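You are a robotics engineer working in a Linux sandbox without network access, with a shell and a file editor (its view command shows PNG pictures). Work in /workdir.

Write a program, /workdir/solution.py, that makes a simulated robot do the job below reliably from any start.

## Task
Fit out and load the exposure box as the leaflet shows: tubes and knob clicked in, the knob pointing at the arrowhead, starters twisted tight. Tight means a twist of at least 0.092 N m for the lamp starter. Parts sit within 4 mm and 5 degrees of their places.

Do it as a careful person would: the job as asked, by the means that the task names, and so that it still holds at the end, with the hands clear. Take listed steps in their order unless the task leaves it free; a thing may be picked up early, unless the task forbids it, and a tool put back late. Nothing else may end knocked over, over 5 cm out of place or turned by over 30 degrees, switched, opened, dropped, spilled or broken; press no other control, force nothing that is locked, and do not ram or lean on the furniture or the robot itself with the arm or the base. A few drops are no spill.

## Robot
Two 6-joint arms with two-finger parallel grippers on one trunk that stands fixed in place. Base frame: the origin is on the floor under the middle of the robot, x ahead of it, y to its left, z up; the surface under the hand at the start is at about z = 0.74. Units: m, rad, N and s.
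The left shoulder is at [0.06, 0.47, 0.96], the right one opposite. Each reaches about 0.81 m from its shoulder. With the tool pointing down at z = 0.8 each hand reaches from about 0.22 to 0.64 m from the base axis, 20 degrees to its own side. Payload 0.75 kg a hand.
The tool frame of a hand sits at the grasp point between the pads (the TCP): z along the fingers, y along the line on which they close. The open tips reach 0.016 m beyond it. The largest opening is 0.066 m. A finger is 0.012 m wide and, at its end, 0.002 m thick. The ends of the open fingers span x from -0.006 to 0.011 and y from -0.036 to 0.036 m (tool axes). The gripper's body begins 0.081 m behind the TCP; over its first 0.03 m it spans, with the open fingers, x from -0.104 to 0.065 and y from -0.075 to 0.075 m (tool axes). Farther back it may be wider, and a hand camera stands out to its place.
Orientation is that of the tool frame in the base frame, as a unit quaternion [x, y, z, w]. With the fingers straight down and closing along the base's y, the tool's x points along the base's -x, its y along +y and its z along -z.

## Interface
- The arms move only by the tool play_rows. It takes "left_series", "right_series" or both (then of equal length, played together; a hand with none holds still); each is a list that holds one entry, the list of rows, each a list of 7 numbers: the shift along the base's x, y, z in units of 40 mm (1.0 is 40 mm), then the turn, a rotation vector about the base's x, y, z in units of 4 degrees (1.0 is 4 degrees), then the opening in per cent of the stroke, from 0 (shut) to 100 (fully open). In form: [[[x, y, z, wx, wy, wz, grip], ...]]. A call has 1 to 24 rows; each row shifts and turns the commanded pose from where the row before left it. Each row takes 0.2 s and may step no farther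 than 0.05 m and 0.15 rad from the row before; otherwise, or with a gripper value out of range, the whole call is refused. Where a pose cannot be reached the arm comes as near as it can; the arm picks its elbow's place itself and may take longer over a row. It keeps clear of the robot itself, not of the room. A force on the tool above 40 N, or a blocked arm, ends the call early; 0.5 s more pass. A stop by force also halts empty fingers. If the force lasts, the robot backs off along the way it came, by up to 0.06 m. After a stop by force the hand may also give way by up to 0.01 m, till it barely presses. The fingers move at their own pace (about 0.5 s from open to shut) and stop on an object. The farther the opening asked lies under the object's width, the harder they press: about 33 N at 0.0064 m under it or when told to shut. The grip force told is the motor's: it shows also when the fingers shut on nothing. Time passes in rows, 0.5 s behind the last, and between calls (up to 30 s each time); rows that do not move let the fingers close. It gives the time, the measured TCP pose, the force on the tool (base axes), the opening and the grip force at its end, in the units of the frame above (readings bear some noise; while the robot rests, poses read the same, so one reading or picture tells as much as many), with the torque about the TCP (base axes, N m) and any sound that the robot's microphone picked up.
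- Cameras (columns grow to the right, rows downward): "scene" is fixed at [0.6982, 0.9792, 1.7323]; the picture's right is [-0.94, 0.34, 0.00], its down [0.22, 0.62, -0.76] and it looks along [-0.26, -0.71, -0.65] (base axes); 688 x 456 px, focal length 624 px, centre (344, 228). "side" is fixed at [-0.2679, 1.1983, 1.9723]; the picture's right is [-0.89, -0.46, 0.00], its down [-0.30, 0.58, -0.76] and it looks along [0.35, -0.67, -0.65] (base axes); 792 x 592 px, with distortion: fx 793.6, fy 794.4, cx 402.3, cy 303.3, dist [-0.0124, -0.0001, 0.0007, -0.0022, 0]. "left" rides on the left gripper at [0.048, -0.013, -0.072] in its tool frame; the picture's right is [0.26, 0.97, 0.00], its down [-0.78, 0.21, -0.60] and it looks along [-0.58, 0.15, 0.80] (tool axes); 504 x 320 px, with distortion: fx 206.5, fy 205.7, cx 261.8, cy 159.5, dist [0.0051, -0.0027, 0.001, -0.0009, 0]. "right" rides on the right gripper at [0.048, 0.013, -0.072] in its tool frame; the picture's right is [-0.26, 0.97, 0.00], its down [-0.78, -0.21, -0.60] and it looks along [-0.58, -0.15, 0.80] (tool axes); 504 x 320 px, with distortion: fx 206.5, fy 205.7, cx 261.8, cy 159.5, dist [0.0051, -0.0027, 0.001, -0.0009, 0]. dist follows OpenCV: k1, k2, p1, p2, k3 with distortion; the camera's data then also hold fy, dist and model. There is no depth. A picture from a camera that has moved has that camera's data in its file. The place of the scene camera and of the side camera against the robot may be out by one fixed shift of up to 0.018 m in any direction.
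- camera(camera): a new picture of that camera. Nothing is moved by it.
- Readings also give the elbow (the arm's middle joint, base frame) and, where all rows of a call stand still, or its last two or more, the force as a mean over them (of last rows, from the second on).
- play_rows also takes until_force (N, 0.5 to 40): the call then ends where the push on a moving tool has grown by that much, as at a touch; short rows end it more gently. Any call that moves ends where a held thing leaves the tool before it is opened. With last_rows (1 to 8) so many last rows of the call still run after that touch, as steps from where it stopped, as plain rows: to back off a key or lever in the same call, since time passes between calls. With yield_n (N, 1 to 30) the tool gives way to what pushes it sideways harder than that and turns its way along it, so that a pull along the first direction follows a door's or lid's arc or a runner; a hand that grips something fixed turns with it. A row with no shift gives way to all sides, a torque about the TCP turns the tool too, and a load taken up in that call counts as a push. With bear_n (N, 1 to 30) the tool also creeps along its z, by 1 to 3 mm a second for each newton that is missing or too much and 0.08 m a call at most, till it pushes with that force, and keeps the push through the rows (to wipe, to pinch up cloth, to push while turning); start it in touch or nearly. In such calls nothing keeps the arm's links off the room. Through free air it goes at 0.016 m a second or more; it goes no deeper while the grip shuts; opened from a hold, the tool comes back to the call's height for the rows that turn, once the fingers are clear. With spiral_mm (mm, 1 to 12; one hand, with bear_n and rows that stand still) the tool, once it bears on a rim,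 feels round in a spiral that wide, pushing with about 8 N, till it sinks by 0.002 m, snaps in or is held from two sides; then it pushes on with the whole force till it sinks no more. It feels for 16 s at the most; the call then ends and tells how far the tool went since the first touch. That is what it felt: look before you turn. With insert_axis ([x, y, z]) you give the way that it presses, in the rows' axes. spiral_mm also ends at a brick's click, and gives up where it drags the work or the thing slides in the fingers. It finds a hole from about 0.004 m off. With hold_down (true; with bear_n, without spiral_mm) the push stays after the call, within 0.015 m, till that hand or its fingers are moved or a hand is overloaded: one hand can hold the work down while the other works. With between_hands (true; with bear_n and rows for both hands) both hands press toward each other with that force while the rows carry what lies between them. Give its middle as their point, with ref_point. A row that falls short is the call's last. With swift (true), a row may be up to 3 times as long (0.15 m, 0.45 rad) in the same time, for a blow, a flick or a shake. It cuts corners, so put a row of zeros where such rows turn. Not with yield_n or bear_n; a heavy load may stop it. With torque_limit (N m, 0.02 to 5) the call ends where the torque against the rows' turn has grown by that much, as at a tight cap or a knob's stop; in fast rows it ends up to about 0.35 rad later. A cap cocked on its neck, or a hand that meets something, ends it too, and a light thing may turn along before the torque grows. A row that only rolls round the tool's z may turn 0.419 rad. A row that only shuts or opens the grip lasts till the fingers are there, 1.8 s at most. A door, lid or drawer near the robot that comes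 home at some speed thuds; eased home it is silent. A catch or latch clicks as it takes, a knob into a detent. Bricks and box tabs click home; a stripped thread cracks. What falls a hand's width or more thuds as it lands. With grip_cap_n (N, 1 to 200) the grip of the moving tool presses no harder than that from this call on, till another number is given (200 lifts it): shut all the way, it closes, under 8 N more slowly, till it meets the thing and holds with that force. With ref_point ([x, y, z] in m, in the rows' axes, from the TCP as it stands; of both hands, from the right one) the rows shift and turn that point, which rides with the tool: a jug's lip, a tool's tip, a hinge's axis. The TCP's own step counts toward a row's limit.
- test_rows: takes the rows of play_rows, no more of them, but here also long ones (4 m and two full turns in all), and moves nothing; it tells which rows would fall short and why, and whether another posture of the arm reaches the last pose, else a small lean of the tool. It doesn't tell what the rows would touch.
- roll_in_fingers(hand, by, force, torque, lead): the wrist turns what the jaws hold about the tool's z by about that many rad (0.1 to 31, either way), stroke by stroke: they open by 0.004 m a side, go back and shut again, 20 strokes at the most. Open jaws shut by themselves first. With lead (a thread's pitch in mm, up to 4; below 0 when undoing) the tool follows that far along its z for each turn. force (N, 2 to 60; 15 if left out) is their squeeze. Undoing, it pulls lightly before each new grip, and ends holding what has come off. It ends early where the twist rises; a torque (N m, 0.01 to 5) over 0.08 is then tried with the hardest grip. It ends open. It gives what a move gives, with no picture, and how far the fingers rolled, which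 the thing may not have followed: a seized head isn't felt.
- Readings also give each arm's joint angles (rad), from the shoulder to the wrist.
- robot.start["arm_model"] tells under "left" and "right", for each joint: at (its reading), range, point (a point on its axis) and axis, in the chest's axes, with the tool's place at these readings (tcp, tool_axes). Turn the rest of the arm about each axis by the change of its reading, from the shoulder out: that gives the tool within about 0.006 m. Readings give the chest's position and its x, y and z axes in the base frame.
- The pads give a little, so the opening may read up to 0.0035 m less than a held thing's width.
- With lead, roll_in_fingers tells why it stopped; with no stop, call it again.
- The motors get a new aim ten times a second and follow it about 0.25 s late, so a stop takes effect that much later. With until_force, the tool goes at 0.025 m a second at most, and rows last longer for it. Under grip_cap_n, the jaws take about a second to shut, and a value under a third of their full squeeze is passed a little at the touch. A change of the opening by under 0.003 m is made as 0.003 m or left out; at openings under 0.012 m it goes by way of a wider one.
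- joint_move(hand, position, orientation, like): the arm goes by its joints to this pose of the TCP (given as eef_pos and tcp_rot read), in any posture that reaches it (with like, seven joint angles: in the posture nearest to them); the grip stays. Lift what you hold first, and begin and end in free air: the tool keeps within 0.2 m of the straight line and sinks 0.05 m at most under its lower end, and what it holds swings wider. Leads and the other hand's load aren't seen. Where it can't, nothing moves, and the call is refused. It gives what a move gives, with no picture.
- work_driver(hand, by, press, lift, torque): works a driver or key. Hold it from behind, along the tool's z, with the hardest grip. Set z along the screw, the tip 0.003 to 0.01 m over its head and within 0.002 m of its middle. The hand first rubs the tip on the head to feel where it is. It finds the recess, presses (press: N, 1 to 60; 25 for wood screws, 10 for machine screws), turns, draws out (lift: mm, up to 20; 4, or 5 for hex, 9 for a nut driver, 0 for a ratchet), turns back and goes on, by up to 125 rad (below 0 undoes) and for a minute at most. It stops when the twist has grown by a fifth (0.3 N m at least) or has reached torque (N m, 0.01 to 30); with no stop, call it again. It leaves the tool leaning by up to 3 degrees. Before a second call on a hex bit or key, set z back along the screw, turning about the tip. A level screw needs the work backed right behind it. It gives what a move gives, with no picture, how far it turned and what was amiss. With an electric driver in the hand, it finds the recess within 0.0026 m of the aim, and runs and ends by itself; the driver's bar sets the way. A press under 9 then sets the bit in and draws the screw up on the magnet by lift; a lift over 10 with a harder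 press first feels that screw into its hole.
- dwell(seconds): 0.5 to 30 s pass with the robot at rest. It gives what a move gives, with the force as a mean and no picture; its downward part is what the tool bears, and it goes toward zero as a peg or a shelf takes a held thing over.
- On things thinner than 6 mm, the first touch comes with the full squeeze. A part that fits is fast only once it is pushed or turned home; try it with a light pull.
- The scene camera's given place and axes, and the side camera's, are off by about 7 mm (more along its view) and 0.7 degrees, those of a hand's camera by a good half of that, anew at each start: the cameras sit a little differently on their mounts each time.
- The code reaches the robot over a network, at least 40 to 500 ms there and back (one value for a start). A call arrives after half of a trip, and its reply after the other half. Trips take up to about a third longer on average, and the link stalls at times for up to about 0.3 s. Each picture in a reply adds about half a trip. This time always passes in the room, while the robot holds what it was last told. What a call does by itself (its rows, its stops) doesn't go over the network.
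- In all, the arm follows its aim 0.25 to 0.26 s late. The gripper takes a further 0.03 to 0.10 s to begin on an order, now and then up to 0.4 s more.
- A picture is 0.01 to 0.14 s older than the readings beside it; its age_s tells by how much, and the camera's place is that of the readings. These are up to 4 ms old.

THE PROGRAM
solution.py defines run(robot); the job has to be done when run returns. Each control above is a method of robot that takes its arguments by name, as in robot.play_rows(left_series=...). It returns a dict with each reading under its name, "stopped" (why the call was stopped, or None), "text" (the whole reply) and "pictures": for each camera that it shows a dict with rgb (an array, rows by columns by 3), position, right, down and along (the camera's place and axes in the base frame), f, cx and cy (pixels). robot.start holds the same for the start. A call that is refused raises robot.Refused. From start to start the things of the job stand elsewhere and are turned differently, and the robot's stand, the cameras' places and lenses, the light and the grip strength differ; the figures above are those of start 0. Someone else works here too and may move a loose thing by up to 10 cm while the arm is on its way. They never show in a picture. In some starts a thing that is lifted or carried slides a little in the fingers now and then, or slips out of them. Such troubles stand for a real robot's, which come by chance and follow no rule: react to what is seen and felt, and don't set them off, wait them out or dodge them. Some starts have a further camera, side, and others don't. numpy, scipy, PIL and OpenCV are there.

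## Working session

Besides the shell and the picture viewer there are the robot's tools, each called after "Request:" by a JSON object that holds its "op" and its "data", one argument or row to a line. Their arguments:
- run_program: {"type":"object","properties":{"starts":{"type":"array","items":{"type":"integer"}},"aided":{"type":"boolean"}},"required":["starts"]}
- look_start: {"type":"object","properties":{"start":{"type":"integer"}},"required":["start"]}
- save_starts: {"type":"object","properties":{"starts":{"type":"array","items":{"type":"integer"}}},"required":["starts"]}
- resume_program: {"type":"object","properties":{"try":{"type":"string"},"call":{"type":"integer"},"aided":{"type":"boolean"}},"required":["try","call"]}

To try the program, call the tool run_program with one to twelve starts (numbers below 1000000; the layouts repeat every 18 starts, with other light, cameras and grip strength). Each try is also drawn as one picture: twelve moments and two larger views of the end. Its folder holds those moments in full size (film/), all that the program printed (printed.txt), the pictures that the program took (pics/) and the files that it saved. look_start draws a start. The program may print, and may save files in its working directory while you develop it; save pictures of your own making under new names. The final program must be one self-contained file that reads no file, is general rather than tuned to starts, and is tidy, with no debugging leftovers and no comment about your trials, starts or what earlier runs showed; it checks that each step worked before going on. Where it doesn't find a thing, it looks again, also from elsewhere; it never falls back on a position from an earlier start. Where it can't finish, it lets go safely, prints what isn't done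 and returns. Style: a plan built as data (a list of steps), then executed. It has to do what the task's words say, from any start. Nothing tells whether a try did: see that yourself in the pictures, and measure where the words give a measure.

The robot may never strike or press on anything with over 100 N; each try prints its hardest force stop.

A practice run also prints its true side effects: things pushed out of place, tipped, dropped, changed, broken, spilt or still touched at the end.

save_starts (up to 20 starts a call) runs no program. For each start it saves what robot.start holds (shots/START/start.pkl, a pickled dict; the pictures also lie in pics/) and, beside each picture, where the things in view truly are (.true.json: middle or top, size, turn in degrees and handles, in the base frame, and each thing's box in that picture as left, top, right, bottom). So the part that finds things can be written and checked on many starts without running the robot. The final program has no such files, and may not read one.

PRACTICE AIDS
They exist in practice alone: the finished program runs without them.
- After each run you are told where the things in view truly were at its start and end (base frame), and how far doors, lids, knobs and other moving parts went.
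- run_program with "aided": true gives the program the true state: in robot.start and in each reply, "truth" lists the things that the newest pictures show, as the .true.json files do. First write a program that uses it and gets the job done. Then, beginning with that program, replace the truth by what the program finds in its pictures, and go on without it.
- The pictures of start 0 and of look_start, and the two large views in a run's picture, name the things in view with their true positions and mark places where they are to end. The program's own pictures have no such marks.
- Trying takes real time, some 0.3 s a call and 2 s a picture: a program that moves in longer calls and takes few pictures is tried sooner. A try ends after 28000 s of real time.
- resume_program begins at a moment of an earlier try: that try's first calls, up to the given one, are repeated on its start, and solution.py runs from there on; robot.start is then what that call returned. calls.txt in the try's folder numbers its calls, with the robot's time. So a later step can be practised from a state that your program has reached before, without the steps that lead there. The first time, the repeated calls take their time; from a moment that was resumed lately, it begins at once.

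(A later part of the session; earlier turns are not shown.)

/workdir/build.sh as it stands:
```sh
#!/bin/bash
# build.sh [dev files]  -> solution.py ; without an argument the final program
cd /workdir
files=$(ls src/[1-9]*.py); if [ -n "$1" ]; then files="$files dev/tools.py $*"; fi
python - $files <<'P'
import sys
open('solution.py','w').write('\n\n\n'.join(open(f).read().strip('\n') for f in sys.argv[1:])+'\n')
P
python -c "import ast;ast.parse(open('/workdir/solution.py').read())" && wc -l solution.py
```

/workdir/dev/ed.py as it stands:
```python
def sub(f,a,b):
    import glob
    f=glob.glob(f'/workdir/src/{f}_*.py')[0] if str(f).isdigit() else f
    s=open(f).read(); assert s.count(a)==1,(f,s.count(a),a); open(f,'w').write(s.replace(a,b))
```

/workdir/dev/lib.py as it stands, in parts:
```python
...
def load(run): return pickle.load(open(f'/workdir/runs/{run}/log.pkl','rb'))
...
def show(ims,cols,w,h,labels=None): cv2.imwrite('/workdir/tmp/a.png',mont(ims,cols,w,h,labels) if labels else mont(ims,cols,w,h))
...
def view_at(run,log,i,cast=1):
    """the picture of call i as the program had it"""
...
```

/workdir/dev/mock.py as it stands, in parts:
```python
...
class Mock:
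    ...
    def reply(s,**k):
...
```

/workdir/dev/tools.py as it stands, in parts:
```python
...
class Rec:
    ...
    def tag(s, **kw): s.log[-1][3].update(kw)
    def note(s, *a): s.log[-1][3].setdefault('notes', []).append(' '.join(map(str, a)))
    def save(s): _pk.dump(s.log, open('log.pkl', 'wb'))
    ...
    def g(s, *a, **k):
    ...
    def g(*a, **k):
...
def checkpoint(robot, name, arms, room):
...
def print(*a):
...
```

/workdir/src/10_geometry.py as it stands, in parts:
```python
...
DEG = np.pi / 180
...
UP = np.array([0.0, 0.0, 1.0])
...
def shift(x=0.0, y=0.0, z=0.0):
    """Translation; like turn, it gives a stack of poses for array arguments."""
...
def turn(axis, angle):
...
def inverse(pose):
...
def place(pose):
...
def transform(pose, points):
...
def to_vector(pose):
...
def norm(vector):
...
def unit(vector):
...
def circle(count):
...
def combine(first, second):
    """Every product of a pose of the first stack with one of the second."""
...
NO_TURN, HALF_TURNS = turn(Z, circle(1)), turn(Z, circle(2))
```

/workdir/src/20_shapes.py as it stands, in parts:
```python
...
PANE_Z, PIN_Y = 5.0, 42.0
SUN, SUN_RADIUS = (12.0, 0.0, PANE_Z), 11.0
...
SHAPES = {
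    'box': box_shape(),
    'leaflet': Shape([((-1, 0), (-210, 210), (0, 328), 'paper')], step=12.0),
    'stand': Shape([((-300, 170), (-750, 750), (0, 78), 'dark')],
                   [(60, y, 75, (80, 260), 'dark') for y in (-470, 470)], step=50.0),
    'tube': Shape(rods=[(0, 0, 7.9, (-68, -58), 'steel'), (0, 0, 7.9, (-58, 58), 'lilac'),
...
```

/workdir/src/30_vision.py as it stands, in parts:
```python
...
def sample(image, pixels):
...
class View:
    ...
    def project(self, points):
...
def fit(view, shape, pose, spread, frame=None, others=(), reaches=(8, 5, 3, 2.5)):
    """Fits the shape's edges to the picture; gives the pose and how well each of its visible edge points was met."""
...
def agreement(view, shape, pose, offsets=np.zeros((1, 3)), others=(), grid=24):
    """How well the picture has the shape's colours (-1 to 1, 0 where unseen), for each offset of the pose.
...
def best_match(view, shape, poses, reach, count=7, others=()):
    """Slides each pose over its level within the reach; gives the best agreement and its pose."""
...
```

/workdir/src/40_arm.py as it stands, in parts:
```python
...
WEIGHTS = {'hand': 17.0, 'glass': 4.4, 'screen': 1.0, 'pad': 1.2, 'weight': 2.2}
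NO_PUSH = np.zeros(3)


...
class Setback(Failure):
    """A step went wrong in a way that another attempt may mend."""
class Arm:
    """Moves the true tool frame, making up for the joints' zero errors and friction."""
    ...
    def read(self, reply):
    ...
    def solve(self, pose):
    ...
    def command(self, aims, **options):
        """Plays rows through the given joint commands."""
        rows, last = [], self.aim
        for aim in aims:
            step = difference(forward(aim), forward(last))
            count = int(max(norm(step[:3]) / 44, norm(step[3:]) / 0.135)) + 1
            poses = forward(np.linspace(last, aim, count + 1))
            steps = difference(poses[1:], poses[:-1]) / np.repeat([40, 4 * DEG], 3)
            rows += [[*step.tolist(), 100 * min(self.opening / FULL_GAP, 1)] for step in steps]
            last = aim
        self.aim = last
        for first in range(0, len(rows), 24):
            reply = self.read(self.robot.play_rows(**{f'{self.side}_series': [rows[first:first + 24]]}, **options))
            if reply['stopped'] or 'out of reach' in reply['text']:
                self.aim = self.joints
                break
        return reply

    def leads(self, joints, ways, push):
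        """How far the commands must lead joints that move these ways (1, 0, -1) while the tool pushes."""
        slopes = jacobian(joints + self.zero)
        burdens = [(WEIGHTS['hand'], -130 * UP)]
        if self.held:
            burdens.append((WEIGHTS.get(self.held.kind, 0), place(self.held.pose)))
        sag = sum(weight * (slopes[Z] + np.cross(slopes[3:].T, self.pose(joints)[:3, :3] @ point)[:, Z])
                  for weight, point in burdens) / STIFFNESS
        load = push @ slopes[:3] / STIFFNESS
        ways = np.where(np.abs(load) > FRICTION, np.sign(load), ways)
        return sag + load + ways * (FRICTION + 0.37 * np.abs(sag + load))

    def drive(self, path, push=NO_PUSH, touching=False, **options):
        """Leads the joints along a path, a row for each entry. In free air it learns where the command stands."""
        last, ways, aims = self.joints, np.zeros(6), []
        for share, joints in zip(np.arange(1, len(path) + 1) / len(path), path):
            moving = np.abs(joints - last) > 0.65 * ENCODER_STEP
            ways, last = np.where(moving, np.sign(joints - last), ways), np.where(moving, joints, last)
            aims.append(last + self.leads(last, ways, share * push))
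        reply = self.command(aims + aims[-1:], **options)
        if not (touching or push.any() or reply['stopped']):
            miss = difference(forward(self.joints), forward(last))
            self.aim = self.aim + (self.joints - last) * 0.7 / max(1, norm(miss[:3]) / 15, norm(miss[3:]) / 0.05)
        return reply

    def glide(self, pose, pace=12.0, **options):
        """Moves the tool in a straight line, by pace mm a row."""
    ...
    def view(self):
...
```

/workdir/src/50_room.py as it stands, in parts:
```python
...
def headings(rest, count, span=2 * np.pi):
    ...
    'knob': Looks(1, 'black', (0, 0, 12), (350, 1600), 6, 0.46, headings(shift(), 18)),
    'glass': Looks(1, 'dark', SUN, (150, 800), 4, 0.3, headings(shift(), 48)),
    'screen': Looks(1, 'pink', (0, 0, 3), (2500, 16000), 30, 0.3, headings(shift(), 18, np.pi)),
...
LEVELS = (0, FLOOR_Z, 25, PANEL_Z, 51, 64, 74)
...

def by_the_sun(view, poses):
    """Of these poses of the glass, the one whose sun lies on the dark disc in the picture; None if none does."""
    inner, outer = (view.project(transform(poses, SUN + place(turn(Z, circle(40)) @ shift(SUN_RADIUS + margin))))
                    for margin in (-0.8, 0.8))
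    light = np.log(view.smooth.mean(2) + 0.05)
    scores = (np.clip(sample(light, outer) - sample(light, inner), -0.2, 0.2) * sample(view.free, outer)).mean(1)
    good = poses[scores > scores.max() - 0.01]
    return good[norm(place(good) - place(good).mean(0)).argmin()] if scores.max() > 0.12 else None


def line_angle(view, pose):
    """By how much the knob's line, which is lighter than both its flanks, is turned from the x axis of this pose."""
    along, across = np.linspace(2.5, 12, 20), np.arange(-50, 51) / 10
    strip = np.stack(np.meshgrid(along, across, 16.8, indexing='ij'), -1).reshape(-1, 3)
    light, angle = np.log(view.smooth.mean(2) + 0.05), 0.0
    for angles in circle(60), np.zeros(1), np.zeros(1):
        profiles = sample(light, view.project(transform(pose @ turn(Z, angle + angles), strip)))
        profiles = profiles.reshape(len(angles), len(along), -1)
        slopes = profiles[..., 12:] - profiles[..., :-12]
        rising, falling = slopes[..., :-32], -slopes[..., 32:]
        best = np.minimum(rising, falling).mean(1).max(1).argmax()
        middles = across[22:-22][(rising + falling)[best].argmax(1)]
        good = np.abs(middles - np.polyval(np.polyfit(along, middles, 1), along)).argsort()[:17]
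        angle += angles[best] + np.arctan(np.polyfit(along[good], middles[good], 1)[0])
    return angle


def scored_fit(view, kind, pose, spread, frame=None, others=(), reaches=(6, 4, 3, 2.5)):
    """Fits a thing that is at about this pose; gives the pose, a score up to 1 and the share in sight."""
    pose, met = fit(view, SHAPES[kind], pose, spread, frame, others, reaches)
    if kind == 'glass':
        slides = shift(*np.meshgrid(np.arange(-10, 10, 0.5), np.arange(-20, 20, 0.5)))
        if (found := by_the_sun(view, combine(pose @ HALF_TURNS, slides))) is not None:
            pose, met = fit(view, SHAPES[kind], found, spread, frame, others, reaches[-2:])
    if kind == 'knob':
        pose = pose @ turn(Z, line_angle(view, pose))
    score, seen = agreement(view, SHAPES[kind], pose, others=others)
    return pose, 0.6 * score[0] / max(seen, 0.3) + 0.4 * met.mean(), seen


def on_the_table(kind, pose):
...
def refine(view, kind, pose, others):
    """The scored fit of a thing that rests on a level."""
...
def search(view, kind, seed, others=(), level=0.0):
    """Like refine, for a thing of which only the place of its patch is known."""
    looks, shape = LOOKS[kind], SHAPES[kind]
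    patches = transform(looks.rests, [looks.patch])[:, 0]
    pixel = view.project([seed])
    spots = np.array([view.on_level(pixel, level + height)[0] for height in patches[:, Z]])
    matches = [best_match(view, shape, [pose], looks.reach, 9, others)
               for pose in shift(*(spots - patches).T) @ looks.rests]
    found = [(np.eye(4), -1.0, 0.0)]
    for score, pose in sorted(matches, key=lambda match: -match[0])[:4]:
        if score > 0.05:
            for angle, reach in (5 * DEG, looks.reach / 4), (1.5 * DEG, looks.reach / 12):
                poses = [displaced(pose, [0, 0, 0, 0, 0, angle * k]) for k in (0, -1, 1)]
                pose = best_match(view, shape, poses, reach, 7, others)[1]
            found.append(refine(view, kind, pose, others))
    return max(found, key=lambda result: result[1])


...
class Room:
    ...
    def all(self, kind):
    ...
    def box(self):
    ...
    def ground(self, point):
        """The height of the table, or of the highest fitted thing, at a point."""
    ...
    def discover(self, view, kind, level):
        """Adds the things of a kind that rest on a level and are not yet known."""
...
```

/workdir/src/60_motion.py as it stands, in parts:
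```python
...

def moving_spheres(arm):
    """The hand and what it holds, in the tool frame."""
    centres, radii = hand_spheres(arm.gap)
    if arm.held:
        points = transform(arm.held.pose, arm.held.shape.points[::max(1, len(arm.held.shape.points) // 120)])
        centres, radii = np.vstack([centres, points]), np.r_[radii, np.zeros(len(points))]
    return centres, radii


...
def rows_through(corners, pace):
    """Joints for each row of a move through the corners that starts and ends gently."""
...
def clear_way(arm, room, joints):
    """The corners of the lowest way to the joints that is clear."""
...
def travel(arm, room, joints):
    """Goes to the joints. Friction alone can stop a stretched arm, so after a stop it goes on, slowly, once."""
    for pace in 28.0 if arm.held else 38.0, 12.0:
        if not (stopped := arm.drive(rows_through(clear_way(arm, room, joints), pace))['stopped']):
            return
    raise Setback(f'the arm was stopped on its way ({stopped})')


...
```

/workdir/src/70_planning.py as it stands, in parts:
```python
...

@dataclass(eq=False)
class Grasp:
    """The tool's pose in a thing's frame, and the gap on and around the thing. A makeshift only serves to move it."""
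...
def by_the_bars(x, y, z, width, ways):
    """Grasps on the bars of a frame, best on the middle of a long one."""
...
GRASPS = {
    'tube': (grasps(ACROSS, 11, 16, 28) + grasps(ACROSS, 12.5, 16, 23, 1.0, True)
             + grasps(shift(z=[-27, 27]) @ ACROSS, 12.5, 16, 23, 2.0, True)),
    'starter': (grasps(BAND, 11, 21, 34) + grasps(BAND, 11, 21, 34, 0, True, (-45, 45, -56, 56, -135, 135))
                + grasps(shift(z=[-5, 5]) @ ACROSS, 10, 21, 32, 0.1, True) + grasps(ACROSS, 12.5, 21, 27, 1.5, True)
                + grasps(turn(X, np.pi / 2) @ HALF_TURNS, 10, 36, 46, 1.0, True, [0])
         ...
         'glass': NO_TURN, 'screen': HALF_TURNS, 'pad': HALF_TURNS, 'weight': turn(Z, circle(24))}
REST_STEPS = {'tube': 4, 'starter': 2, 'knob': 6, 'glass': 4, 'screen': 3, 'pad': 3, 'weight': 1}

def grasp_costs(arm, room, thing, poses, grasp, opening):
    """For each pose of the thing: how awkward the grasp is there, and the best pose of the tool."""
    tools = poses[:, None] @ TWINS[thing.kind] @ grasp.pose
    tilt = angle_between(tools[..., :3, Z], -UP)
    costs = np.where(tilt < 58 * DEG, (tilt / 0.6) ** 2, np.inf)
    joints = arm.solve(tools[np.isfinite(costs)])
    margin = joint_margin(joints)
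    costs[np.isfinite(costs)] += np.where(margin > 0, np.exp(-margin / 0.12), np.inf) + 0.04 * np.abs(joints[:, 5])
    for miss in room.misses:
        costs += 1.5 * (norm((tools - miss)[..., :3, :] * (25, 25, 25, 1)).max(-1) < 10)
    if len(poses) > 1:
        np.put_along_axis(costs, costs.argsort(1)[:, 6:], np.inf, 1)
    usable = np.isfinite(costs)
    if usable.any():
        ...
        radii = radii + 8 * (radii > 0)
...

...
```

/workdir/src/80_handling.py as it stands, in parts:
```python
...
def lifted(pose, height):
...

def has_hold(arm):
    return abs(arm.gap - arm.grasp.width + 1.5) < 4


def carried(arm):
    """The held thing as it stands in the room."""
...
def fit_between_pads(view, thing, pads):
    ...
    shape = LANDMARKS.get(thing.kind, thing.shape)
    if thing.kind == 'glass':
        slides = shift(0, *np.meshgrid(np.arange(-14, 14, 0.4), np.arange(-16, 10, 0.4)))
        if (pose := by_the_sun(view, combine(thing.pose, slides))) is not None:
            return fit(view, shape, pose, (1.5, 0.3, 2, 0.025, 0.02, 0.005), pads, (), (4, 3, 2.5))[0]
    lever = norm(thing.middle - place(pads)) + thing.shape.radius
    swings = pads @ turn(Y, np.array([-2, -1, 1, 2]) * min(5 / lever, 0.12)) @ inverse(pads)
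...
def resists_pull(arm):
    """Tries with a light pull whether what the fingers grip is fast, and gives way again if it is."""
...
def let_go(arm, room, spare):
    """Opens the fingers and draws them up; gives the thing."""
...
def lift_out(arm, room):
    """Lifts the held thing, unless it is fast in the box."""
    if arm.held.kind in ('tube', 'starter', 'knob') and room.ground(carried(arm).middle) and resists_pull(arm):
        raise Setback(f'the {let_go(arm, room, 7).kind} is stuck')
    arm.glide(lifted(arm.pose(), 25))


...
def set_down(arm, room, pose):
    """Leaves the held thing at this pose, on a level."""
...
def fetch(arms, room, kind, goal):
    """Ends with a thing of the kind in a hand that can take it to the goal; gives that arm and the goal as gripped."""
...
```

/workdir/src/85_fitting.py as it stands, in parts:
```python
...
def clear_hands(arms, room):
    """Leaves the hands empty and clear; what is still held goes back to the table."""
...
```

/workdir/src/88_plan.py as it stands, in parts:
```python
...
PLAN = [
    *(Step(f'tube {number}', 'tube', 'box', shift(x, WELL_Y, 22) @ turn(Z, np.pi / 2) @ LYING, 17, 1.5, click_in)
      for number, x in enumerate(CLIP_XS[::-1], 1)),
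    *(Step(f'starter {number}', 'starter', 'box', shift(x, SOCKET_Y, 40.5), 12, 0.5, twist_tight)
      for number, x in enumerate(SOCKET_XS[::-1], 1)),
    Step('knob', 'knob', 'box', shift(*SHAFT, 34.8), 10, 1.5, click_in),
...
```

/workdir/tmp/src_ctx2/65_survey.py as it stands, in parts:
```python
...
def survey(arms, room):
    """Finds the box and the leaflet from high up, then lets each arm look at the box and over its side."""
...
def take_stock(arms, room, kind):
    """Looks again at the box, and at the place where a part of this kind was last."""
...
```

View /workdir/tmp/a.png

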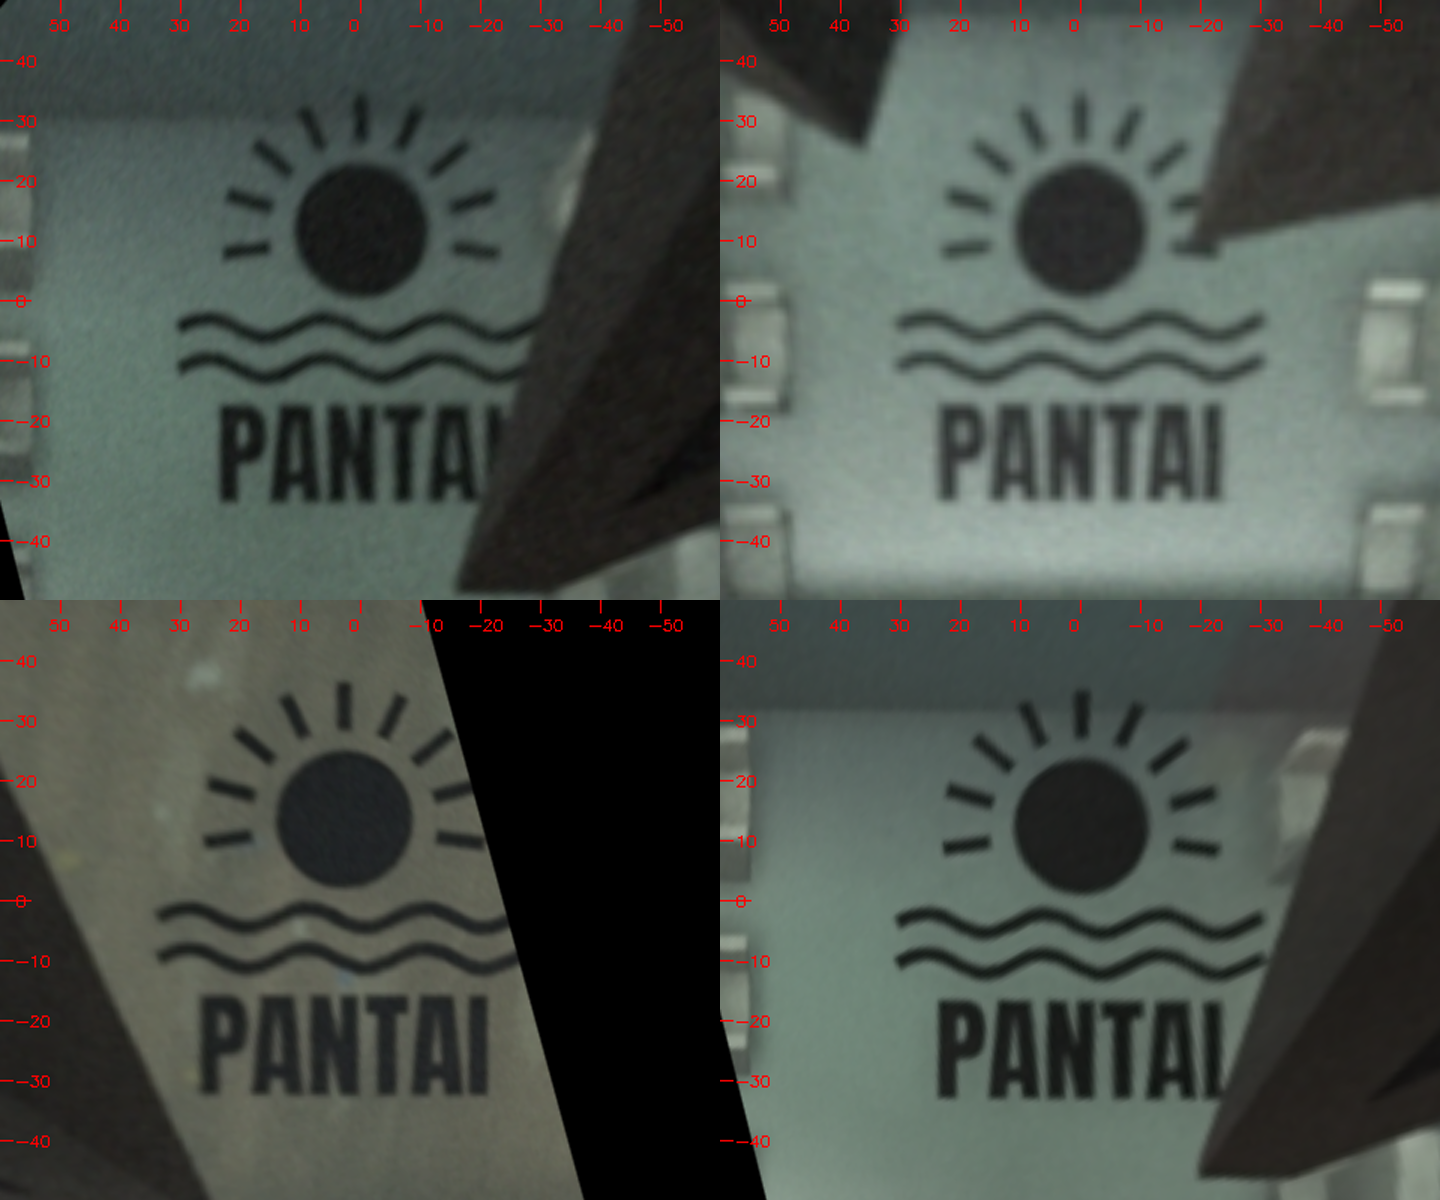

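```bash
cd /workdir; cp -r src tmp/src_ctx3; python - <<'E'
exec(open('dev/ed.py').read())
sub(20,'''@dataclass(eq=False)
class Thing:''','''def glass_print():
    """Points on the pane, and how dark its print is around each: a sun with rays, two waves and a word."""
    x, y = np.meshgrid(np.arange(-40, 40, 0.4), np.arange(-36, 36, 0.4))
    radius, angle = np.hypot(x - SUN[X], y), np.arctan2(y, x - SUN[X]) / DEG
    rays = (np.abs(radius - 19.2) < 3.8) & (np.abs(angle) < 110) & (np.abs(angle % 25 - 12.5) > 8.9)
    waves = (np.abs(np.abs(x + 7.7 - 1.6 * np.cos((y - 6) / 3.07)) - 3.4) < 1.1) & (np.abs(y) < 30.5)
    word = (np.abs(x + 25) < 8) & (np.abs(y) < 23.5)
    ink = cv2.GaussianBlur((rays | waves | (radius < SUN_RADIUS)) + 0.6 * word, (0, 0), 3)
    return place(shift(x, y, PANE_Z))[::5, ::5].reshape(-1, 3), ink[::5, ::5].ravel()


PRINT_POINTS, PRINT_INK = glass_print()


@dataclass(eq=False)
class Thing:''')
sub(50,'''def line_angle(''','''def print_match(view, poses):
    """For each pose of the glass, the correlation of the picture with its print; less where little of that shows."""
    light = np.log(view.smooth.mean(2) + 0.05)
    pixels = view.project(transform(poses, PRINT_POINTS))
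    free, dark = sample(view.free, pixels), -sample(light, pixels)
    trend = np.c_[np.ones(len(PRINT_INK)), PRINT_POINTS[:, :2] / 40, PRINT_POINTS[:, :1] ** 2 / 1600]
    table = np.concatenate([np.tile(np.c_[trend, PRINT_INK], (len(poses), 1, 1)), dark[..., None]], -1)
    partial = inverse(np.swapaxes(table, 1, 2) @ (table * free[..., None]) + 0.5 * np.eye(6))
    return -partial[:, 4, 5] / np.sqrt(partial[:, 4, 4] * partial[:, 5, 5]) * np.minimum(2 * free.mean(1), 1)


def line_angle(''')
E
cat > tmp/t85.py <<'E'
exec(open('/workdir/dev/lib.py').read())
D=pickle.load(open('tmp/glassviews.pkl','rb')); rng=np.random.default_rng(0); out=[]; last=None
for run,i,M,tl,T in D:
    d=None
    if last!=run: log=load(run); last=run
    t=log[i][3]; dist=norm(place(t['pose'])-place(M))
    if dist>480 or any(k=='screen' and norm(place(P)-place(M))<30 for k,P in T): continue
    v=view_at(run,log,i); fr=sample(v.free,v.project(transform(M,PRINT_POINTS))).mean()
    if fr<0.3: continue
    P=combine(shift(*np.meshgrid(np.arange(-4.5,5,1.5),np.arange(-4.5,5,1.5))),M)
    s=print_match(v,P).max(); Q=P[print_match(v,P).argmax()]
    wrong=print_match(v,Q@shift(12)@turn(Z,circle(24)[2:-1])@shift(-12)).max()
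    out.append((run,i,round(dist),round(M[2,3]),round(fr,2),round(s,2),round(wrong,2)))
pickle.dump(out,open('tmp/o85.pkl','wb'))
A=np.array([o[2:] for o in out])
for lo,hi in((0,200),(200,300),(300,400),(400,500)):
  for box in(0,1):
    for full in (0,1):
      m=(A[:,0]>=lo)&(A[:,0]<hi)&((A[:,1]>20)==box)&((A[:,2]>.8)==full)
      if m.any(): print(lo,'inbox',box,'full',full,m.sum(),np.percentile(A[m,3],[0,5,25,50,100]),'wrong',np.percentile(A[m,4],[50,95,100]))
print([o for o in out if o[5]<.6 and o[4]>.5])
E
time python tmp/t85.py
```

```text
0 inbox 0 full 0 19 [0.58 0.68 0.83 0.86 0.9 ] wrong [0.65 0.7  0.72]
0 inbox 0 full 1 15 [0.71 0.74 0.83 0.84 0.9 ] wrong [0.57 0.65 0.66]
0 inbox 1 full 1 14 [0.51 0.7  0.83 0.86 0.9 ] wrong [0.56 0.63 0.63]
200 inbox 0 full 0 5 [-0.06  0.    0.24  0.49  0.95] wrong [0.5  0.65 0.66]
200 inbox 0 full 1 11 [0.09 0.15 0.3  0.87 0.93] wrong [0.53 0.68 0.68]
200 inbox 1 full 0 20 [0.15 0.53 0.66 0.78 0.96] wrong [0.57 0.77 0.79]
200 inbox 1 full 1 40 [0.65 0.69 0.84 0.86 0.93] wrong [0.59 0.68 0.7 ]
300 inbox 0 full 0 26 [0.   0.1  0.73 0.86 0.95] wrong [0.57 0.75 0.75]
300 inbox 0 full 1 55 [-0.15  0.26  0.89  0.91  0.94] wrong [0.67 0.71 0.78]
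300 inbox 1 full 0 5 [0.65 0.66 0.69 0.75 0.89] wrong [0.44 0.71 0.72]
300 inbox 1 full 1 3 [0.59 0.61 0.68 0.77 0.79] wrong [0.55 0.56 0.56]
400 inbox 0 full 0 17 [0.18 0.35 0.54 0.71 0.89] wrong [0.54 0.77 0.78]
400 inbox 0 full 1 36 [-0.13 -0.03  0.85  0.89  0.94] wrong [0.68 0.71 0.79]
[('017_start0', 83, 415, 0, np.float32(0.54), np.float64(0.39), np.float64(0.28)), ('017_start3', 347, 165, 46, np.float32(0.89), np.float64(0.51), np.float64(0.37)), ('017_start8', 25, 463, 0, np.float32(0.58), np.float64(0.42), np.float64(0.41)), ('018_start18', 25, 445, 0, np.float32(0.96), np.float64(0.31), np.float64(0.22)), ('018_start18', 46, 323, 0, np.float32(0.8), np.float64(-0.08), np.float64(0.1)), ('018_start18', 48, 309, 0, np.float32(0.56), np.float64(0.58), np.float64(0.57)), ('018_start18', 50, 320, 0, np.float32(0.83), np.float64(0.23), np.float64(0.31)), ('018_start18', 52, 352, 0, np.float32(0.82), np.float64(-0.15), np.float64(0.09)), ('018_start18', 54, 403, 0, np.float32(1.0), np.float64(0.35), np.float64(0.45)), ('018_start18', 482, 272, 0, np.float32(1.0), np.float64(0.21), np.float64(0.26)), ('018_start18', 484, 269, 0, np.float32(0.88), np.float64(0.09), np.float64(0.26)), ('018_start18', 488, 284, 0, np.float32(0.97), np.float64(0.27), np.float64(0.37)), ('018_start18', 490, 271, 0, np.float32(0.51), np.float64(0.24), np.float64(0.26)), ('018_start18', 536, 289, 0, np.float32(1.0), np.float64(0.33), np.float64(0.47)), ('018_start18', 538, 275, 0, np.float32(0.56), np.float64(0.49), np.float64(0.5)), ('018_start18', 543, 319, 0, np.float32(0.66), np.float64(0.49), np.float64(0.5)), ('018_start18', 548, 343, 0, np.float32(0.56), np.float64(0.29), np.float64(0.3)), ('018_start18', 554, 382, 0, np.float32(0.96), np.float64(0.57), np.float64(0.52)), ('018_start20',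 48, 406, 0, np.float32(0.85), np.float64(-0.12), np.float64(0.26)), ('018_start20', 61, 378, 0, np.float32(1.0), np.float64(0.4), np.float64(0.38)), ('018_start20', 63, 297, 0, np.float32(1.0), np.float64(0.42), np.float64(0.45)), ('018_start20', 65, 334, 0, np.float32(1.0), np.float64(0.27), np.float64(0.42)), ('018_start20', 67, 404, 0, np.float32(0.8), np.float64(-0.13), np.float64(0.24)), ('018_start20', 69, 443, 0, np.float32(1.0), np.float64(-0.0), np.float64(0.11)), ('019_start29', 25, 472, 0, np.float32(0.66), np.float64(0.44), np.float64(0.41)), ('022_start47', 246, 315, 46, np.float32(1.0), np.float64(0.59), np.float64(0.47))]
real	0m23.722s
user	0m24.830s
sys	0m1.526s
```

```bash
cd /workdir; python - <<'E'
exec(open('dev/ed.py').read())
sub(20,'''    """Points on the pane, and how dark its print is around each: a sun with rays, two waves and a word."""''','''    """Points on the pane, and for each how much the sun's disc darkens it and how much the rest of the print does."""''')
sub(20,'''    ink = cv2.GaussianBlur((rays | waves | (radius < SUN_RADIUS)) + 0.6 * word, (0, 0), 3)
    return place(shift(x, y, PANE_Z))[::5, ::5].reshape(-1, 3), ink[::5, ::5].ravel()
''','''    inks = cv2.GaussianBlur(np.dstack([radius < SUN_RADIUS, (rays | waves) + 0.6 * word]), (0, 0), 3)
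    return place(shift(x, y, PANE_Z))[::5, ::5].reshape(-1, 3), inks[::5, ::5].reshape(-1, 2)
''')
sub(20,'PRINT_POINTS, PRINT_INK =','PRINT_POINTS, PRINT_INKS =')
s=open('src/50_room.py').read(); a=s.index('def print_match'); b=s.index('def line_angle')
s=s[:a]+'''def print_match(view, poses):
    """For each pose of the glass, how well the picture correlates with both parts of its print, up to 1."""
    pixels = view.project(transform(poses, PRINT_POINTS))
    free, dark = sample(view.free, pixels), -np.log(sample(view.smooth.mean(2), pixels) + 0.05)
    x, y = PRINT_POINTS[:, :2].T / 40
    table = np.dstack([np.tile(np.c_[PRINT_INKS, x, y, x * x, np.ones(len(x))], (len(poses), 1, 1)), dark])
    partial = inverse(np.swapaxes(table, 1, 2) @ (table * free[..., None]) + 0.5 * np.eye(7))
    scale = np.sqrt(np.diagonal(partial, axis1=1, axis2=2))
    return np.maximum(-partial[:, -1, :2] / scale[:, :2] / scale[:, -1:], 0).prod(1) * np.minimum(2 * free.mean(1), 1)


'''+s[b:]
open('src/50_room.py','w').write(s)
E
sed -i 's/^print(\[o for o in out.*/print([o[:2]+(float(o[5]),) for o in out if o[5]<.3 and o[4]>.5 and not o[0].startswith("018_start18")])/' tmp/t85.py; time python tmp/t85.py
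```

```text
0 inbox 0 full 0 19 [0.38 0.4  0.59 0.64 0.71] wrong [0.19 0.22 0.26]
0 inbox 0 full 1 15 [0.38 0.43 0.57 0.61 0.71] wrong [0.19 0.25 0.27]
0 inbox 1 full 1 14 [0.16 0.39 0.57 0.62 0.71] wrong [0.17 0.23 0.24]
200 inbox 0 full 0 5 [0.   0.01 0.04 0.17 0.82] wrong [0.15 0.22 0.23]
200 inbox 0 full 1 11 [0.   0.01 0.05 0.67 0.78] wrong [0.17 0.29 0.29]
200 inbox 1 full 0 20 [0.   0.01 0.04 0.47 0.81] wrong [0.1  0.28 0.31]
200 inbox 1 full 1 40 [0.19 0.32 0.57 0.62 0.78] wrong [0.11 0.25 0.29]
300 inbox 0 full 0 26 [0.   0.01 0.24 0.56 0.8 ] wrong [0.17 0.29 0.33]
300 inbox 0 full 1 55 [0.   0.03 0.69 0.74 0.81] wrong [0.26 0.33 0.34]
300 inbox 1 full 0 5 [0.07 0.16 0.52 0.53 0.69] wrong [0.12 0.35 0.38]
300 inbox 1 full 1 3 [0.23 0.25 0.35 0.46 0.5 ] wrong [0.16 0.17 0.17]
400 inbox 0 full 0 17 [0.   0.02 0.11 0.45 0.7 ] wrong [0.21 0.3  0.3 ]
400 inbox 0 full 1 36 [0.   0.   0.62 0.69 0.82] wrong [0.27 0.3  0.31]
[('017_start0', 67, 0.18), ('017_start0', 83, 0.11), ('017_start0', 98, 0.22), ('017_start3', 347, 0.16), ('017_start8', 25, 0.08), ('018_start20', 48, 0.0), ('018_start20', 61, 0.09), ('018_start20', 63, 0.09), ('018_start20', 65, 0.02), ('018_start20', 67, 0.0), ('018_start20', 69, 0.0), ('018_start30', 426, 0.07), ('019_start18', 25, 0.24), ('019_start29', 25, 0.13), ('022_start36', 87, 0.29), ('022_start36', 89, 0.19), ('022_start36', 164, 0.01), ('022_start47', 246, 0.23)]
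real	0m25.269s
user	0m26.259s
sys	0m1.565s
```

```bash
cd /workdir; python - <<'E'
exec(open('dev/ed.py').read())
s=open('src/50_room.py').read(); a=s.index('def by_the_sun'); b=s.index('def print_match')
s=s[:a]+s[b:]
open('src/50_room.py','w').write(s)
sub(50,'def line_angle(','''def by_the_print(view, pose, axes):
    """The glass's pose, slid along two of its axes till its print matches; None if that doesn't show."""
    slides = np.zeros((15 ** 2, 3))
    for reach in 14, 1.75:
        slides[:, axes] = list(product(np.linspace(-reach, reach, 15), repeat=2))
        poses = pose @ shift(*slides.T)
        matches = print_match(view, poses)
        pose = poses[matches.argmax()]
    return pose if matches.max() > 0.3 else None


def line_angle(''')
sub(50,'''    pose, met = fit(view, SHAPES[kind], pose, spread, frame, others, reaches)
    if kind == 'glass':
        slides = shift(*np.meshgrid(np.arange(-10, 10, 0.5), np.arange(-20, 20, 0.5)))
        if (found := by_the_sun(view, combine(pose @ HALF_TURNS, slides))) is not None:
            pose, met = fit(view, SHAPES[kind], found, spread, frame, others, reaches[-2:])
    if kind == 'knob':
        pose = pose @ turn(Z, line_angle(view, pose))
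    score, seen = agreement(view, SHAPES[kind], pose, others=others)
    return pose, 0.6 * score[0] / max(seen, 0.3) + 0.4 * met.mean(), seen
''','''    pose, met = fit(view, SHAPES[kind], pose, spread, frame, others, reaches)
    if kind == 'glass' and (found := by_the_print(view, pose, [X, Y])) is not None:
        pose, met = fit(view, SHAPES[kind], found, spread, frame, others, reaches[-2:])
    if kind == 'knob':
        pose = pose @ turn(Z, line_angle(view, pose))
    scores, seen = agreement(view, SHAPES[kind], pose, others=others)
    score = scores[0] / max(seen, 0.3)
    if kind == 'glass':
        score = max(score, print_match(view, pose[None])[0])
    return pose, 0.6 * score + 0.4 * met.mean(), seen
''')
sub(50,'''    matches = [best_match(view, shape, [pose], looks.reach, 9, others)
               for pose in shift(*(spots - patches).T) @ looks.rests]
    found = [(np.eye(4), -1.0, 0.0)]
''','''    poses, found = shift(*(spots - patches).T) @ looks.rests, [(np.eye(4), -1.0, 0.0)]
    if kind == 'glass':
        pose = by_the_print(view, poses[print_match(view, poses).argmax()], [X, Y])
        return found[0] if pose is None else refine(view, kind, pose, others)
    matches = [best_match(view, shape, [pose], looks.reach, 9, others) for pose in poses]
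''')
sub(50,"headings(shift(), 48)","headings(shift(), 120)")
sub(70,"'glass': 4,","'glass': 10,")
sub(80,'''    if thing.kind == 'glass':
        slides = shift(0, *np.meshgrid(np.arange(-14, 14, 0.4), np.arange(-16, 10, 0.4)))
        if (pose := by_the_sun(view, combine(thing.pose, slides))) is not None:
            return fit(view, shape, pose, (1.5, 0.3, 2, 0.025, 0.02, 0.005), pads, (), (4, 3, 2.5))[0]
''','''    if thing.kind == 'glass' and (pose := by_the_print(view, thing.pose, [Y, Z])) is not None:
        return fit(view, shape, pose, (1.5, 0.3, 2, 0.025, 0.02, 0.005), pads, (), (4, 3, 2.5))[0]
''')
E
cat > tmp/t86.py <<'E'
# discovery of the glass in single views
exec(open('/workdir/dev/lib.py').read())
D=pickle.load(open('tmp/glassviews.pkl','rb')); out=[]; last=None; t0=time.time()
for run,i,M,tl,T in D[int(sys.argv[1])::int(sys.argv[2])]:
    if run in('018_start18','018_start20'): continue
    if last!=run: log=load(run); last=run
    t=log[i][3]; dist=norm(place(t['pose'])-place(M))
    if dist>480 or i<30 or any(k=='screen' and norm(place(P)-place(M))<30 for k,P in T): continue
    v=view_at(run,log,i); fr=sample(v.free,v.project(transform(M,PRINT_POINTS))).mean()
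    room=Room(); room.things=[Thing(k,P,f) for k,P,f in t['things'] if k!='glass' and f]; room.lost={'glass':1}
    for level in LEVELS: room.discover(v,'glass',level)
    G=room.all('glass'); e=[to_vector(inverse(M)@g.pose)*[1,1,1,1/DEG,1/DEG,1/DEG] for g in G]
    seen=agreement(v,SHAPES['glass'],M)[1]
    bad=any(norm(x[:3])>6 or norm(x[3:])>3 for x in e)
    if bad or (not G and fr>.7 and seen>.62): print(run,i,round(dist),'z',round(M[2,3]),'print %.2f seen %.2f'%(fr,seen),np.round(e,1))
    if fr>.7 and seen>.62: out.append((len(G),bad))
print(len(out),np.mean(out,0),time.time()-t0)
E
python tmp/t86.py 0 2 > tmp/o1.txt & python tmp/t86.py 1 2; wait; cat tmp/o1.txt
```

```text
017_start0 69 420 z 0 print 1.00 seen 0.99 [[1.7 6.7 0.2 0.5 0.  0.1]]
018_start29 61 415 z 0 print 1.00 seen 0.79 []
020_start38 405 221 z 46 print 0.96 seen 0.74 []
020_start49 61 456 z 0 print 0.97 seen 0.73 []
021_start36 100 284 z 46 print 0.88 seen 0.79 []
021_start39 102 227 z 46 print 0.89 seen 0.83 []
021_start39 106 224 z 46 print 1.00 seen 0.66 []
021_start47 61 420 z 0 print 1.00 seen 0.78 []
021_start47 112 227 z 46 print 0.91 seen 0.83 []
022_start36 89 255 z 54 print 0.86 seen 0.78 []
022_start36 93 218 z 54 print 0.77 seen 0.75 []
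022_start39 100 227 z 46 print 0.89 seen 0.83 []
022_start39 104 222 z 46 print 1.00 seen 0.66 []
022_start47 61 421 z 0 print 1.00 seen 0.79 []
022_start47 134 220 z 46 print 0.91 seen 0.69 []
022_start47 156 224 z 46 print 0.92 seen 0.68 []
022_start47 179 222 z 46 print 0.94 seen 0.64 []
022_start47 200 225 z 46 print 0.91 seen 0.68 []
022_start47 222 224 z 46 print 0.91 seen 0.68 []
022_start47 244 224 z 46 print 0.92 seen 0.69 []
47 [0.6  0.02] 79.91831851005554
017_start0 98 420 z 0 print 0.90 seen 0.68 []
017_start3 69 470 z 0 print 1.00 seen 0.99 [[-6.2  0.9  0.2 -0.4  0.2  0.5]]
018_start24 61 442 z 0 print 1.00 seen 0.78 []
018_start30 69 458 z 0 print 1.00 seen 0.87 []
019_start18 69 421 z 0 print 1.00 seen 1.00 [[ 1.1  6.  -0.  -0.1  0.4  0.1]]
019_start29 61 418 z 0 print 1.00 seen 0.81 []
020_start38 61 382 z 0 print 1.00 seen 0.64 []
020_start53 96 385 z 0 print 1.00 seen 0.77 []
020_start53 428 225 z 46 print 0.95 seen 0.72 []
021_start36 102 239 z 46 print 1.00 seen 0.72 []
021_start36 107 227 z 46 print 0.90 seen 0.83 []
021_start39 161 255 z 46 print 0.99 seen 0.88 []
021_start39 184 388 z 46 print 0.99 seen 0.69 []
021_start42 61 444 z 0 print 1.00 seen 0.85 []
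022_start36 87 288 z 54 print 0.96 seen 0.74 []
022_start39 159 255 z 46 print 0.98 seen 0.87 []
022_start39 182 389 z 46 print 1.00 seen 0.69 []
022_start42 61 442 z 0 print 1.00 seen 0.83 []
47 [0.66 0.04] 85.41536521911621
```

```bash
cd /workdir; cat tmp/t49.py; python tmp/t49.py 017_start0 017_start3 017_start8 018_start18 018_start20 018_start24 018_start29 018_start30 018_start34 020_start38 020_start49 020_start53 021_start36 021_start39 021_start47 022_start47 2>&1 | tail -50; python dev/tr.py 018_start20 76 84
```

```text
# slide during the lift: true pose in the tool frame after the grip, and afterwards
exec(open('/workdir/dev/lib.py').read())
np.set_printoptions(precision=0)
for run in sys.argv[1:]:
    log=load(run)
    if not any('box' in t for *_,t in log): continue
    W=world(log); o=[]; n=0
    for i,(nm,kw,r,t) in enumerate(log[:-1]):
        if nm!='play_rows' or 'pose' not in t or t['stack'][-3:-1]!=['close_on','grip'] or not log[i+1][3].get('held'): continue
        k=log[i+1][3]['held'][0]; n+=1; rel=[]
        for j in range(i,min(i+12,len(log))):
            t2,r2=log[j][3],log[j][2]
            if log[j][0]!='play_rows' or 'pose' not in t2: continue
            if j>i and (not t2.get('held') or 'let_go' in t2['stack'] or r2[t2['side']+'_contact_force'][2]>9): break
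            c=[(W@true_pose(x)[1],x['tilt']) for x in r2.get('truth',[]) if true_pose(x)[0]==k]
            if c: M,tl=min(c,key=lambda M:norm(place(M[0])-place(t2['pose']))); rel.append((j,place(inverse(t2['pose'])@M),tl))
        for (j0,a,ta),(j1,b,tb) in zip(rel,rel[1:]):
            if norm(a-b)>2.7: o.append(f'{j1}:{k[:3]}{"L" if j0==i else ""}{b-a}')
    print(run,n,*o)
017_start0 11 151:sta[-1. -1.  3.] 197:sta[-6. -0.  1.] 293:sta[-4.  1. -0.]
017_start3 19 223:sta[ 3. -2. -0.] 274:sta[ 6. -0. -2.] 438:wei[ 3.  1. -1.]
017_start8 19 161:tub[-0.  3.  1.] 249:sta[ 5.  1. -2.] 294:sta[-5.  1.  1.] 309:sta[-1. -2. -2.] 335:kno[ 0.  2. -2.] 474:wei[ 1. -2. -2.]
018_start18 12 127:tub[ 1.  3. -1.] 300:sta[-3. -0. -1.] 344:kno[ 3.  1. -1.] 431:kno[ 2.  1. -2.]
018_start20 4 171:tub[-5.  7. -1.]
018_start24 22
018_start29 19 146:tub[ 3. -0.  0.] 732:gla[ 3.  1. 18.] 733:gla[ -2.  -2. -10.]
018_start30 21
018_start34 24 216:sta[-4.  2. -1.] 268:sta[-4.  1.  1.] 335:sta[-1. -3.  2.] 354:sta[-3. -1. -2.] 389:sta[-2. -2. -1.]
020_start38 23 200:sta[3. 2. 0.] 308:sta[-4.  1. -1.] 326:sta[-3.  2.  1.] 767:wei[1. 2. 1.] 794:wei[ 4.  1. -1.]
020_start49 25
020_start53 17 122:tub[-0. -3. -1.] 315:gla[ 1. -0. 13.] 316:gla[-0.  1. -3.] 319:gla[ 0. -0. -3.] 436:scr[ 2. -0.  3.] 539:wei[ 2. -2. -0.]
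021_start36 1 82:gla[-1. -1.  5.]
021_start39 1
021_start47 1
022_start47 14 347:wei[ 2. -1.  2.]
76 r fetch
77 r close_on>glide (622.2,-214.3,46.5) err(0.1,-0.2,1.5) F(-18,-9,3) g27.9
78 r close_on>glide (623.2,-213.7,21.2) err(1.1,0.4,0.2) F(-19,-9,3) g27.9
79 r fetch>close_on>grip (626.3,-211.6,25.9) F(2,1,2) g0.0 STOP stopped in row 1 (right hand): the held thing left the tool; SETBACK the fingers did not shut on the tube
80 r recover>grip (626.3,-211.6,25.9) F(4,2,1) g30.0
81 r recover>glide (634.8,-207.4,87.6) err(8.5,4.2,21.7) F(-3,-1,-6) g30.0 leg ('right', 0, 16, 10, ([ 623., -211.,   10.]), ([270.,   5.,   9.]), False)
83 r fetch>travel (622.8,-207.7,76.7) err(3.0,0.8,5.7)
84 r fetch leg ('right', 0, 16, 10, ([ 630., -214.,    9.]), ([270.,   5.,   9.]), False)
```

```bash
cd /workdir; python - <<'E'
exec(open('dev/ed.py').read())
sub(40,'''NO_PUSH = np.zeros(3)
''','''HAND_MIDDLE = np.array([0, 0, -130.0])
MOST_LOAD = 12200.0
NO_PUSH = np.zeros(3)
''')
sub(40,'''                self.aim = self.joints
                break
''','''                self.aim = self.joints + bool(reply['stopped']) * self.leads(self.joints, SAGGING, NO_PUSH)
                break
''')
sub(40,'''NO_PUSH = np.zeros(3)
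''','''NO_PUSH, SAGGING = np.zeros(3), np.array([0, 1, 1, 0, 0, 0])
''')
sub(40,"burdens = [(WEIGHTS['hand'], -130 * UP)]","burdens = [(WEIGHTS['hand'], HAND_MIDDLE)]")
sub(40,'''    def drive(self''','''    def overload(self, tools, kind, points):
        """By how many mm the tool is too far out for the shoulder to lift a thing that is at these points."""
        hand, load = (norm((spots - place(self.base))[..., :2])
                      for spots in (place(tools @ shift(*HAND_MIDDLE)), points))
        weight = WEIGHTS.get(kind, 0)
        return (WEIGHTS['hand'] * hand + weight * load - MOST_LOAD) / (WEIGHTS['hand'] + weight)

    def drive(self''')
sub(70,'''    for miss in room.misses:
''','''    costs += np.exp(arm.overload(tools, thing.kind, place(poses)[:, None]) / 14)
    for miss in room.misses:
''')
sub(80,'''    """Lifts the held thing, unless it is fast in the box."""
    if arm.held.kind in ('tube', 'starter', 'knob') and room.ground(carried(arm).middle) and resists_pull(arm):
        raise Setback(f'the {let_go(arm, room, 7).kind} is stuck')
    arm.glide(lifted(arm.pose(), 25))
''','''    """Lifts the held thing, unless it is fast in the box. On the table, what is heavy and far is drawn in too."""
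    thing, tool = carried(arm), arm.pose()
    if not room.ground(thing.middle):
        inward = unit((place(arm.base) - place(tool)) * (1, 1, 0))
        tool = shift(*inward * max(arm.overload(tool, thing.kind, thing.middle) + 15, 0)) @ tool
    elif thing.kind in ('tube', 'starter', 'knob') and resists_pull(arm):
        raise Setback(f'the {let_go(arm, room, 7).kind} is stuck')
    arm.glide(lifted(tool, 25))
''')
sub(80,'''def has_hold(arm):
    return abs(arm.gap - arm.grasp.width + 1.5) < 4


''','')
sub(60,'''def moving_spheres(arm):''','''def has_hold(arm):
    return abs(arm.gap - arm.grasp.width + 1.5) < 4


def moving_spheres(arm):''')
sub(60,'''        if not (stopped := arm.drive(rows_through(clear_way(arm, room, joints), pace))['stopped']):
            return
''','''        stopped = arm.drive(rows_through(clear_way(arm, room, joints), pace))['stopped']
        if arm.held and (not has_hold(arm) or 'left the tool' in (stopped or '')):
            raise Setback(f'the {arm.held.kind} slipped from the fingers')
        if not stopped:
            return
''')
E
cat > dev/e21.py <<'E'
# holding the glass at two depths, carried to and fro
def main(robot):
    arms, room = [Arm(robot, 'left'), Arm(robot, 'right')], Room()
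    survey(arms, room); step = PLAN[7]; checkpoint(robot, 'surveyed', arms, room); robot.tag(box=room.box.pose)
    for n, d in enumerate([-3.5, 0, -3.5, 0]):
        GRASPS['glass'] = by_the_bars(73, 99, 14.5 + d, 10, HALF_TURNS)
        robot.step = f'glass {n}'; robot.note('depth', d)
        try:
            arm, goal = fetch(arms, room, 'glass', room.box.pose @ step.pose)
            a = arm.joints
            b = arm.solve(lifted(goal @ inverse(arm.held.pose), 30))
            for k in range(3):
                travel(arm, room, b); arm.view(); travel(arm, room, a); arm.view()
            set_down(arm, room, arm.source)
        except Setback as e:
            print(n, e); clear_hands(arms, room); take_stock(arms, room, 'glass')
        robot.save()
E
python dev/tr.py 022_start36 81 82; python - <<'E'
import pickle
log=pickle.load(open('/workdir/runs/022_start36/log.pkl','rb'))
for i in (80,81,82): print(log[i][2]['left_finger_gap'],log[i][2]['left_finger_force'],log[i][2]['stopped'])
for run in ['021_start36','020_start53','020_start38','020_start49','022_start47','022_start39','022_start42','018_start24','018_start30','018_start34','018_start29','017_start3','017_start8']:
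    log=pickle.load(open(f'/workdir/runs/{run}/log.pkl','rb'))
    print(run,[(round(r[t['side']+'_finger_gap']*1000,1),r[t['side']+'_finger_force']) for n,kw,r,t in log if n=='play_rows' and t.get('held') and t['held'][0]=='glass'][:5])
E
```

```text
81 l lower_into>travel (296.1,13.8,187.1) err(-9.6,12.8,90.8) STOP stopped in row 24 (left hand): the held thing left the tool;
82 l lower_into>travel (311.0,-7.0,118.7) err(5.2,-8.0,22.4)
0.0115 33.0 None
0.0 23.8 stopped in row 24 (left hand): the held thing left the tool; the commanded pose is now the measured one
0.0 24.6 None
021_start36 [(11.5, 33.8), (11.8, 33.6), (11.8, 32.8), (11.8, 33.5), (11.5, 32.7)]
020_start53 [(11.8, 32.9), (11.8, 32.7), (11.8, 32.8), (11.8, 33.3), (11.8, 32.8)]
020_start38 [(11.8, 31.9), (11.8, 32.3), (11.8, 31.6), (11.8, 31.9), (11.8, 32.1)]
020_start49 [(11.7, 33.3), (11.7, 32.8), (11.7, 32.8), (11.7, 32.4), (11.7, 33.0)]
022_start47 [(11.5, 32.9), (11.5, 33.2), (11.5, 33.0), (11.8, 33.0), (11.8, 33.2)]
022_start39 [(11.6, 32.8), (11.6, 32.6), (11.6, 33.3), (11.6, 32.6), (11.6, 33.8)]
022_start42 [(11.6, 32.5), (11.6, 33.0), (11.6, 33.0), (11.6, 33.0), (11.6, 32.7)]
018_start24 [(11.5, 33.0), (11.7, 32.8), (11.7, 32.9), (11.7, 33.1), (11.7, 33.2)]
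018_start30 [(11.6, 33.3), (11.6, 33.0), (11.6, 32.8), (11.6, 33.1), (11.6, 32.5)]
018_start34 [(11.6, 33.4), (11.6, 33.2), (11.6, 32.9), (11.6, 33.3), (11.6, 33.5)]
018_start29 [(11.5, 33.2), (11.5, 32.9), (11.5, 32.9), (11.5, 32.8), (11.8, 32.7)]
017_start3 [(11.5, 33.0), (11.5, 33.0), (11.5, 33.2), (11.5, 32.6), (11.5, 32.8)]
017_start8 [(11.5, 27.9), (11.5, 27.8), (11.5, 27.9), (11.5, 27.9), (11.5, 28.4)]
```

```bash
cd /workdir; ./build.sh dev/e21.py
```

```text
1931 solution.py
```

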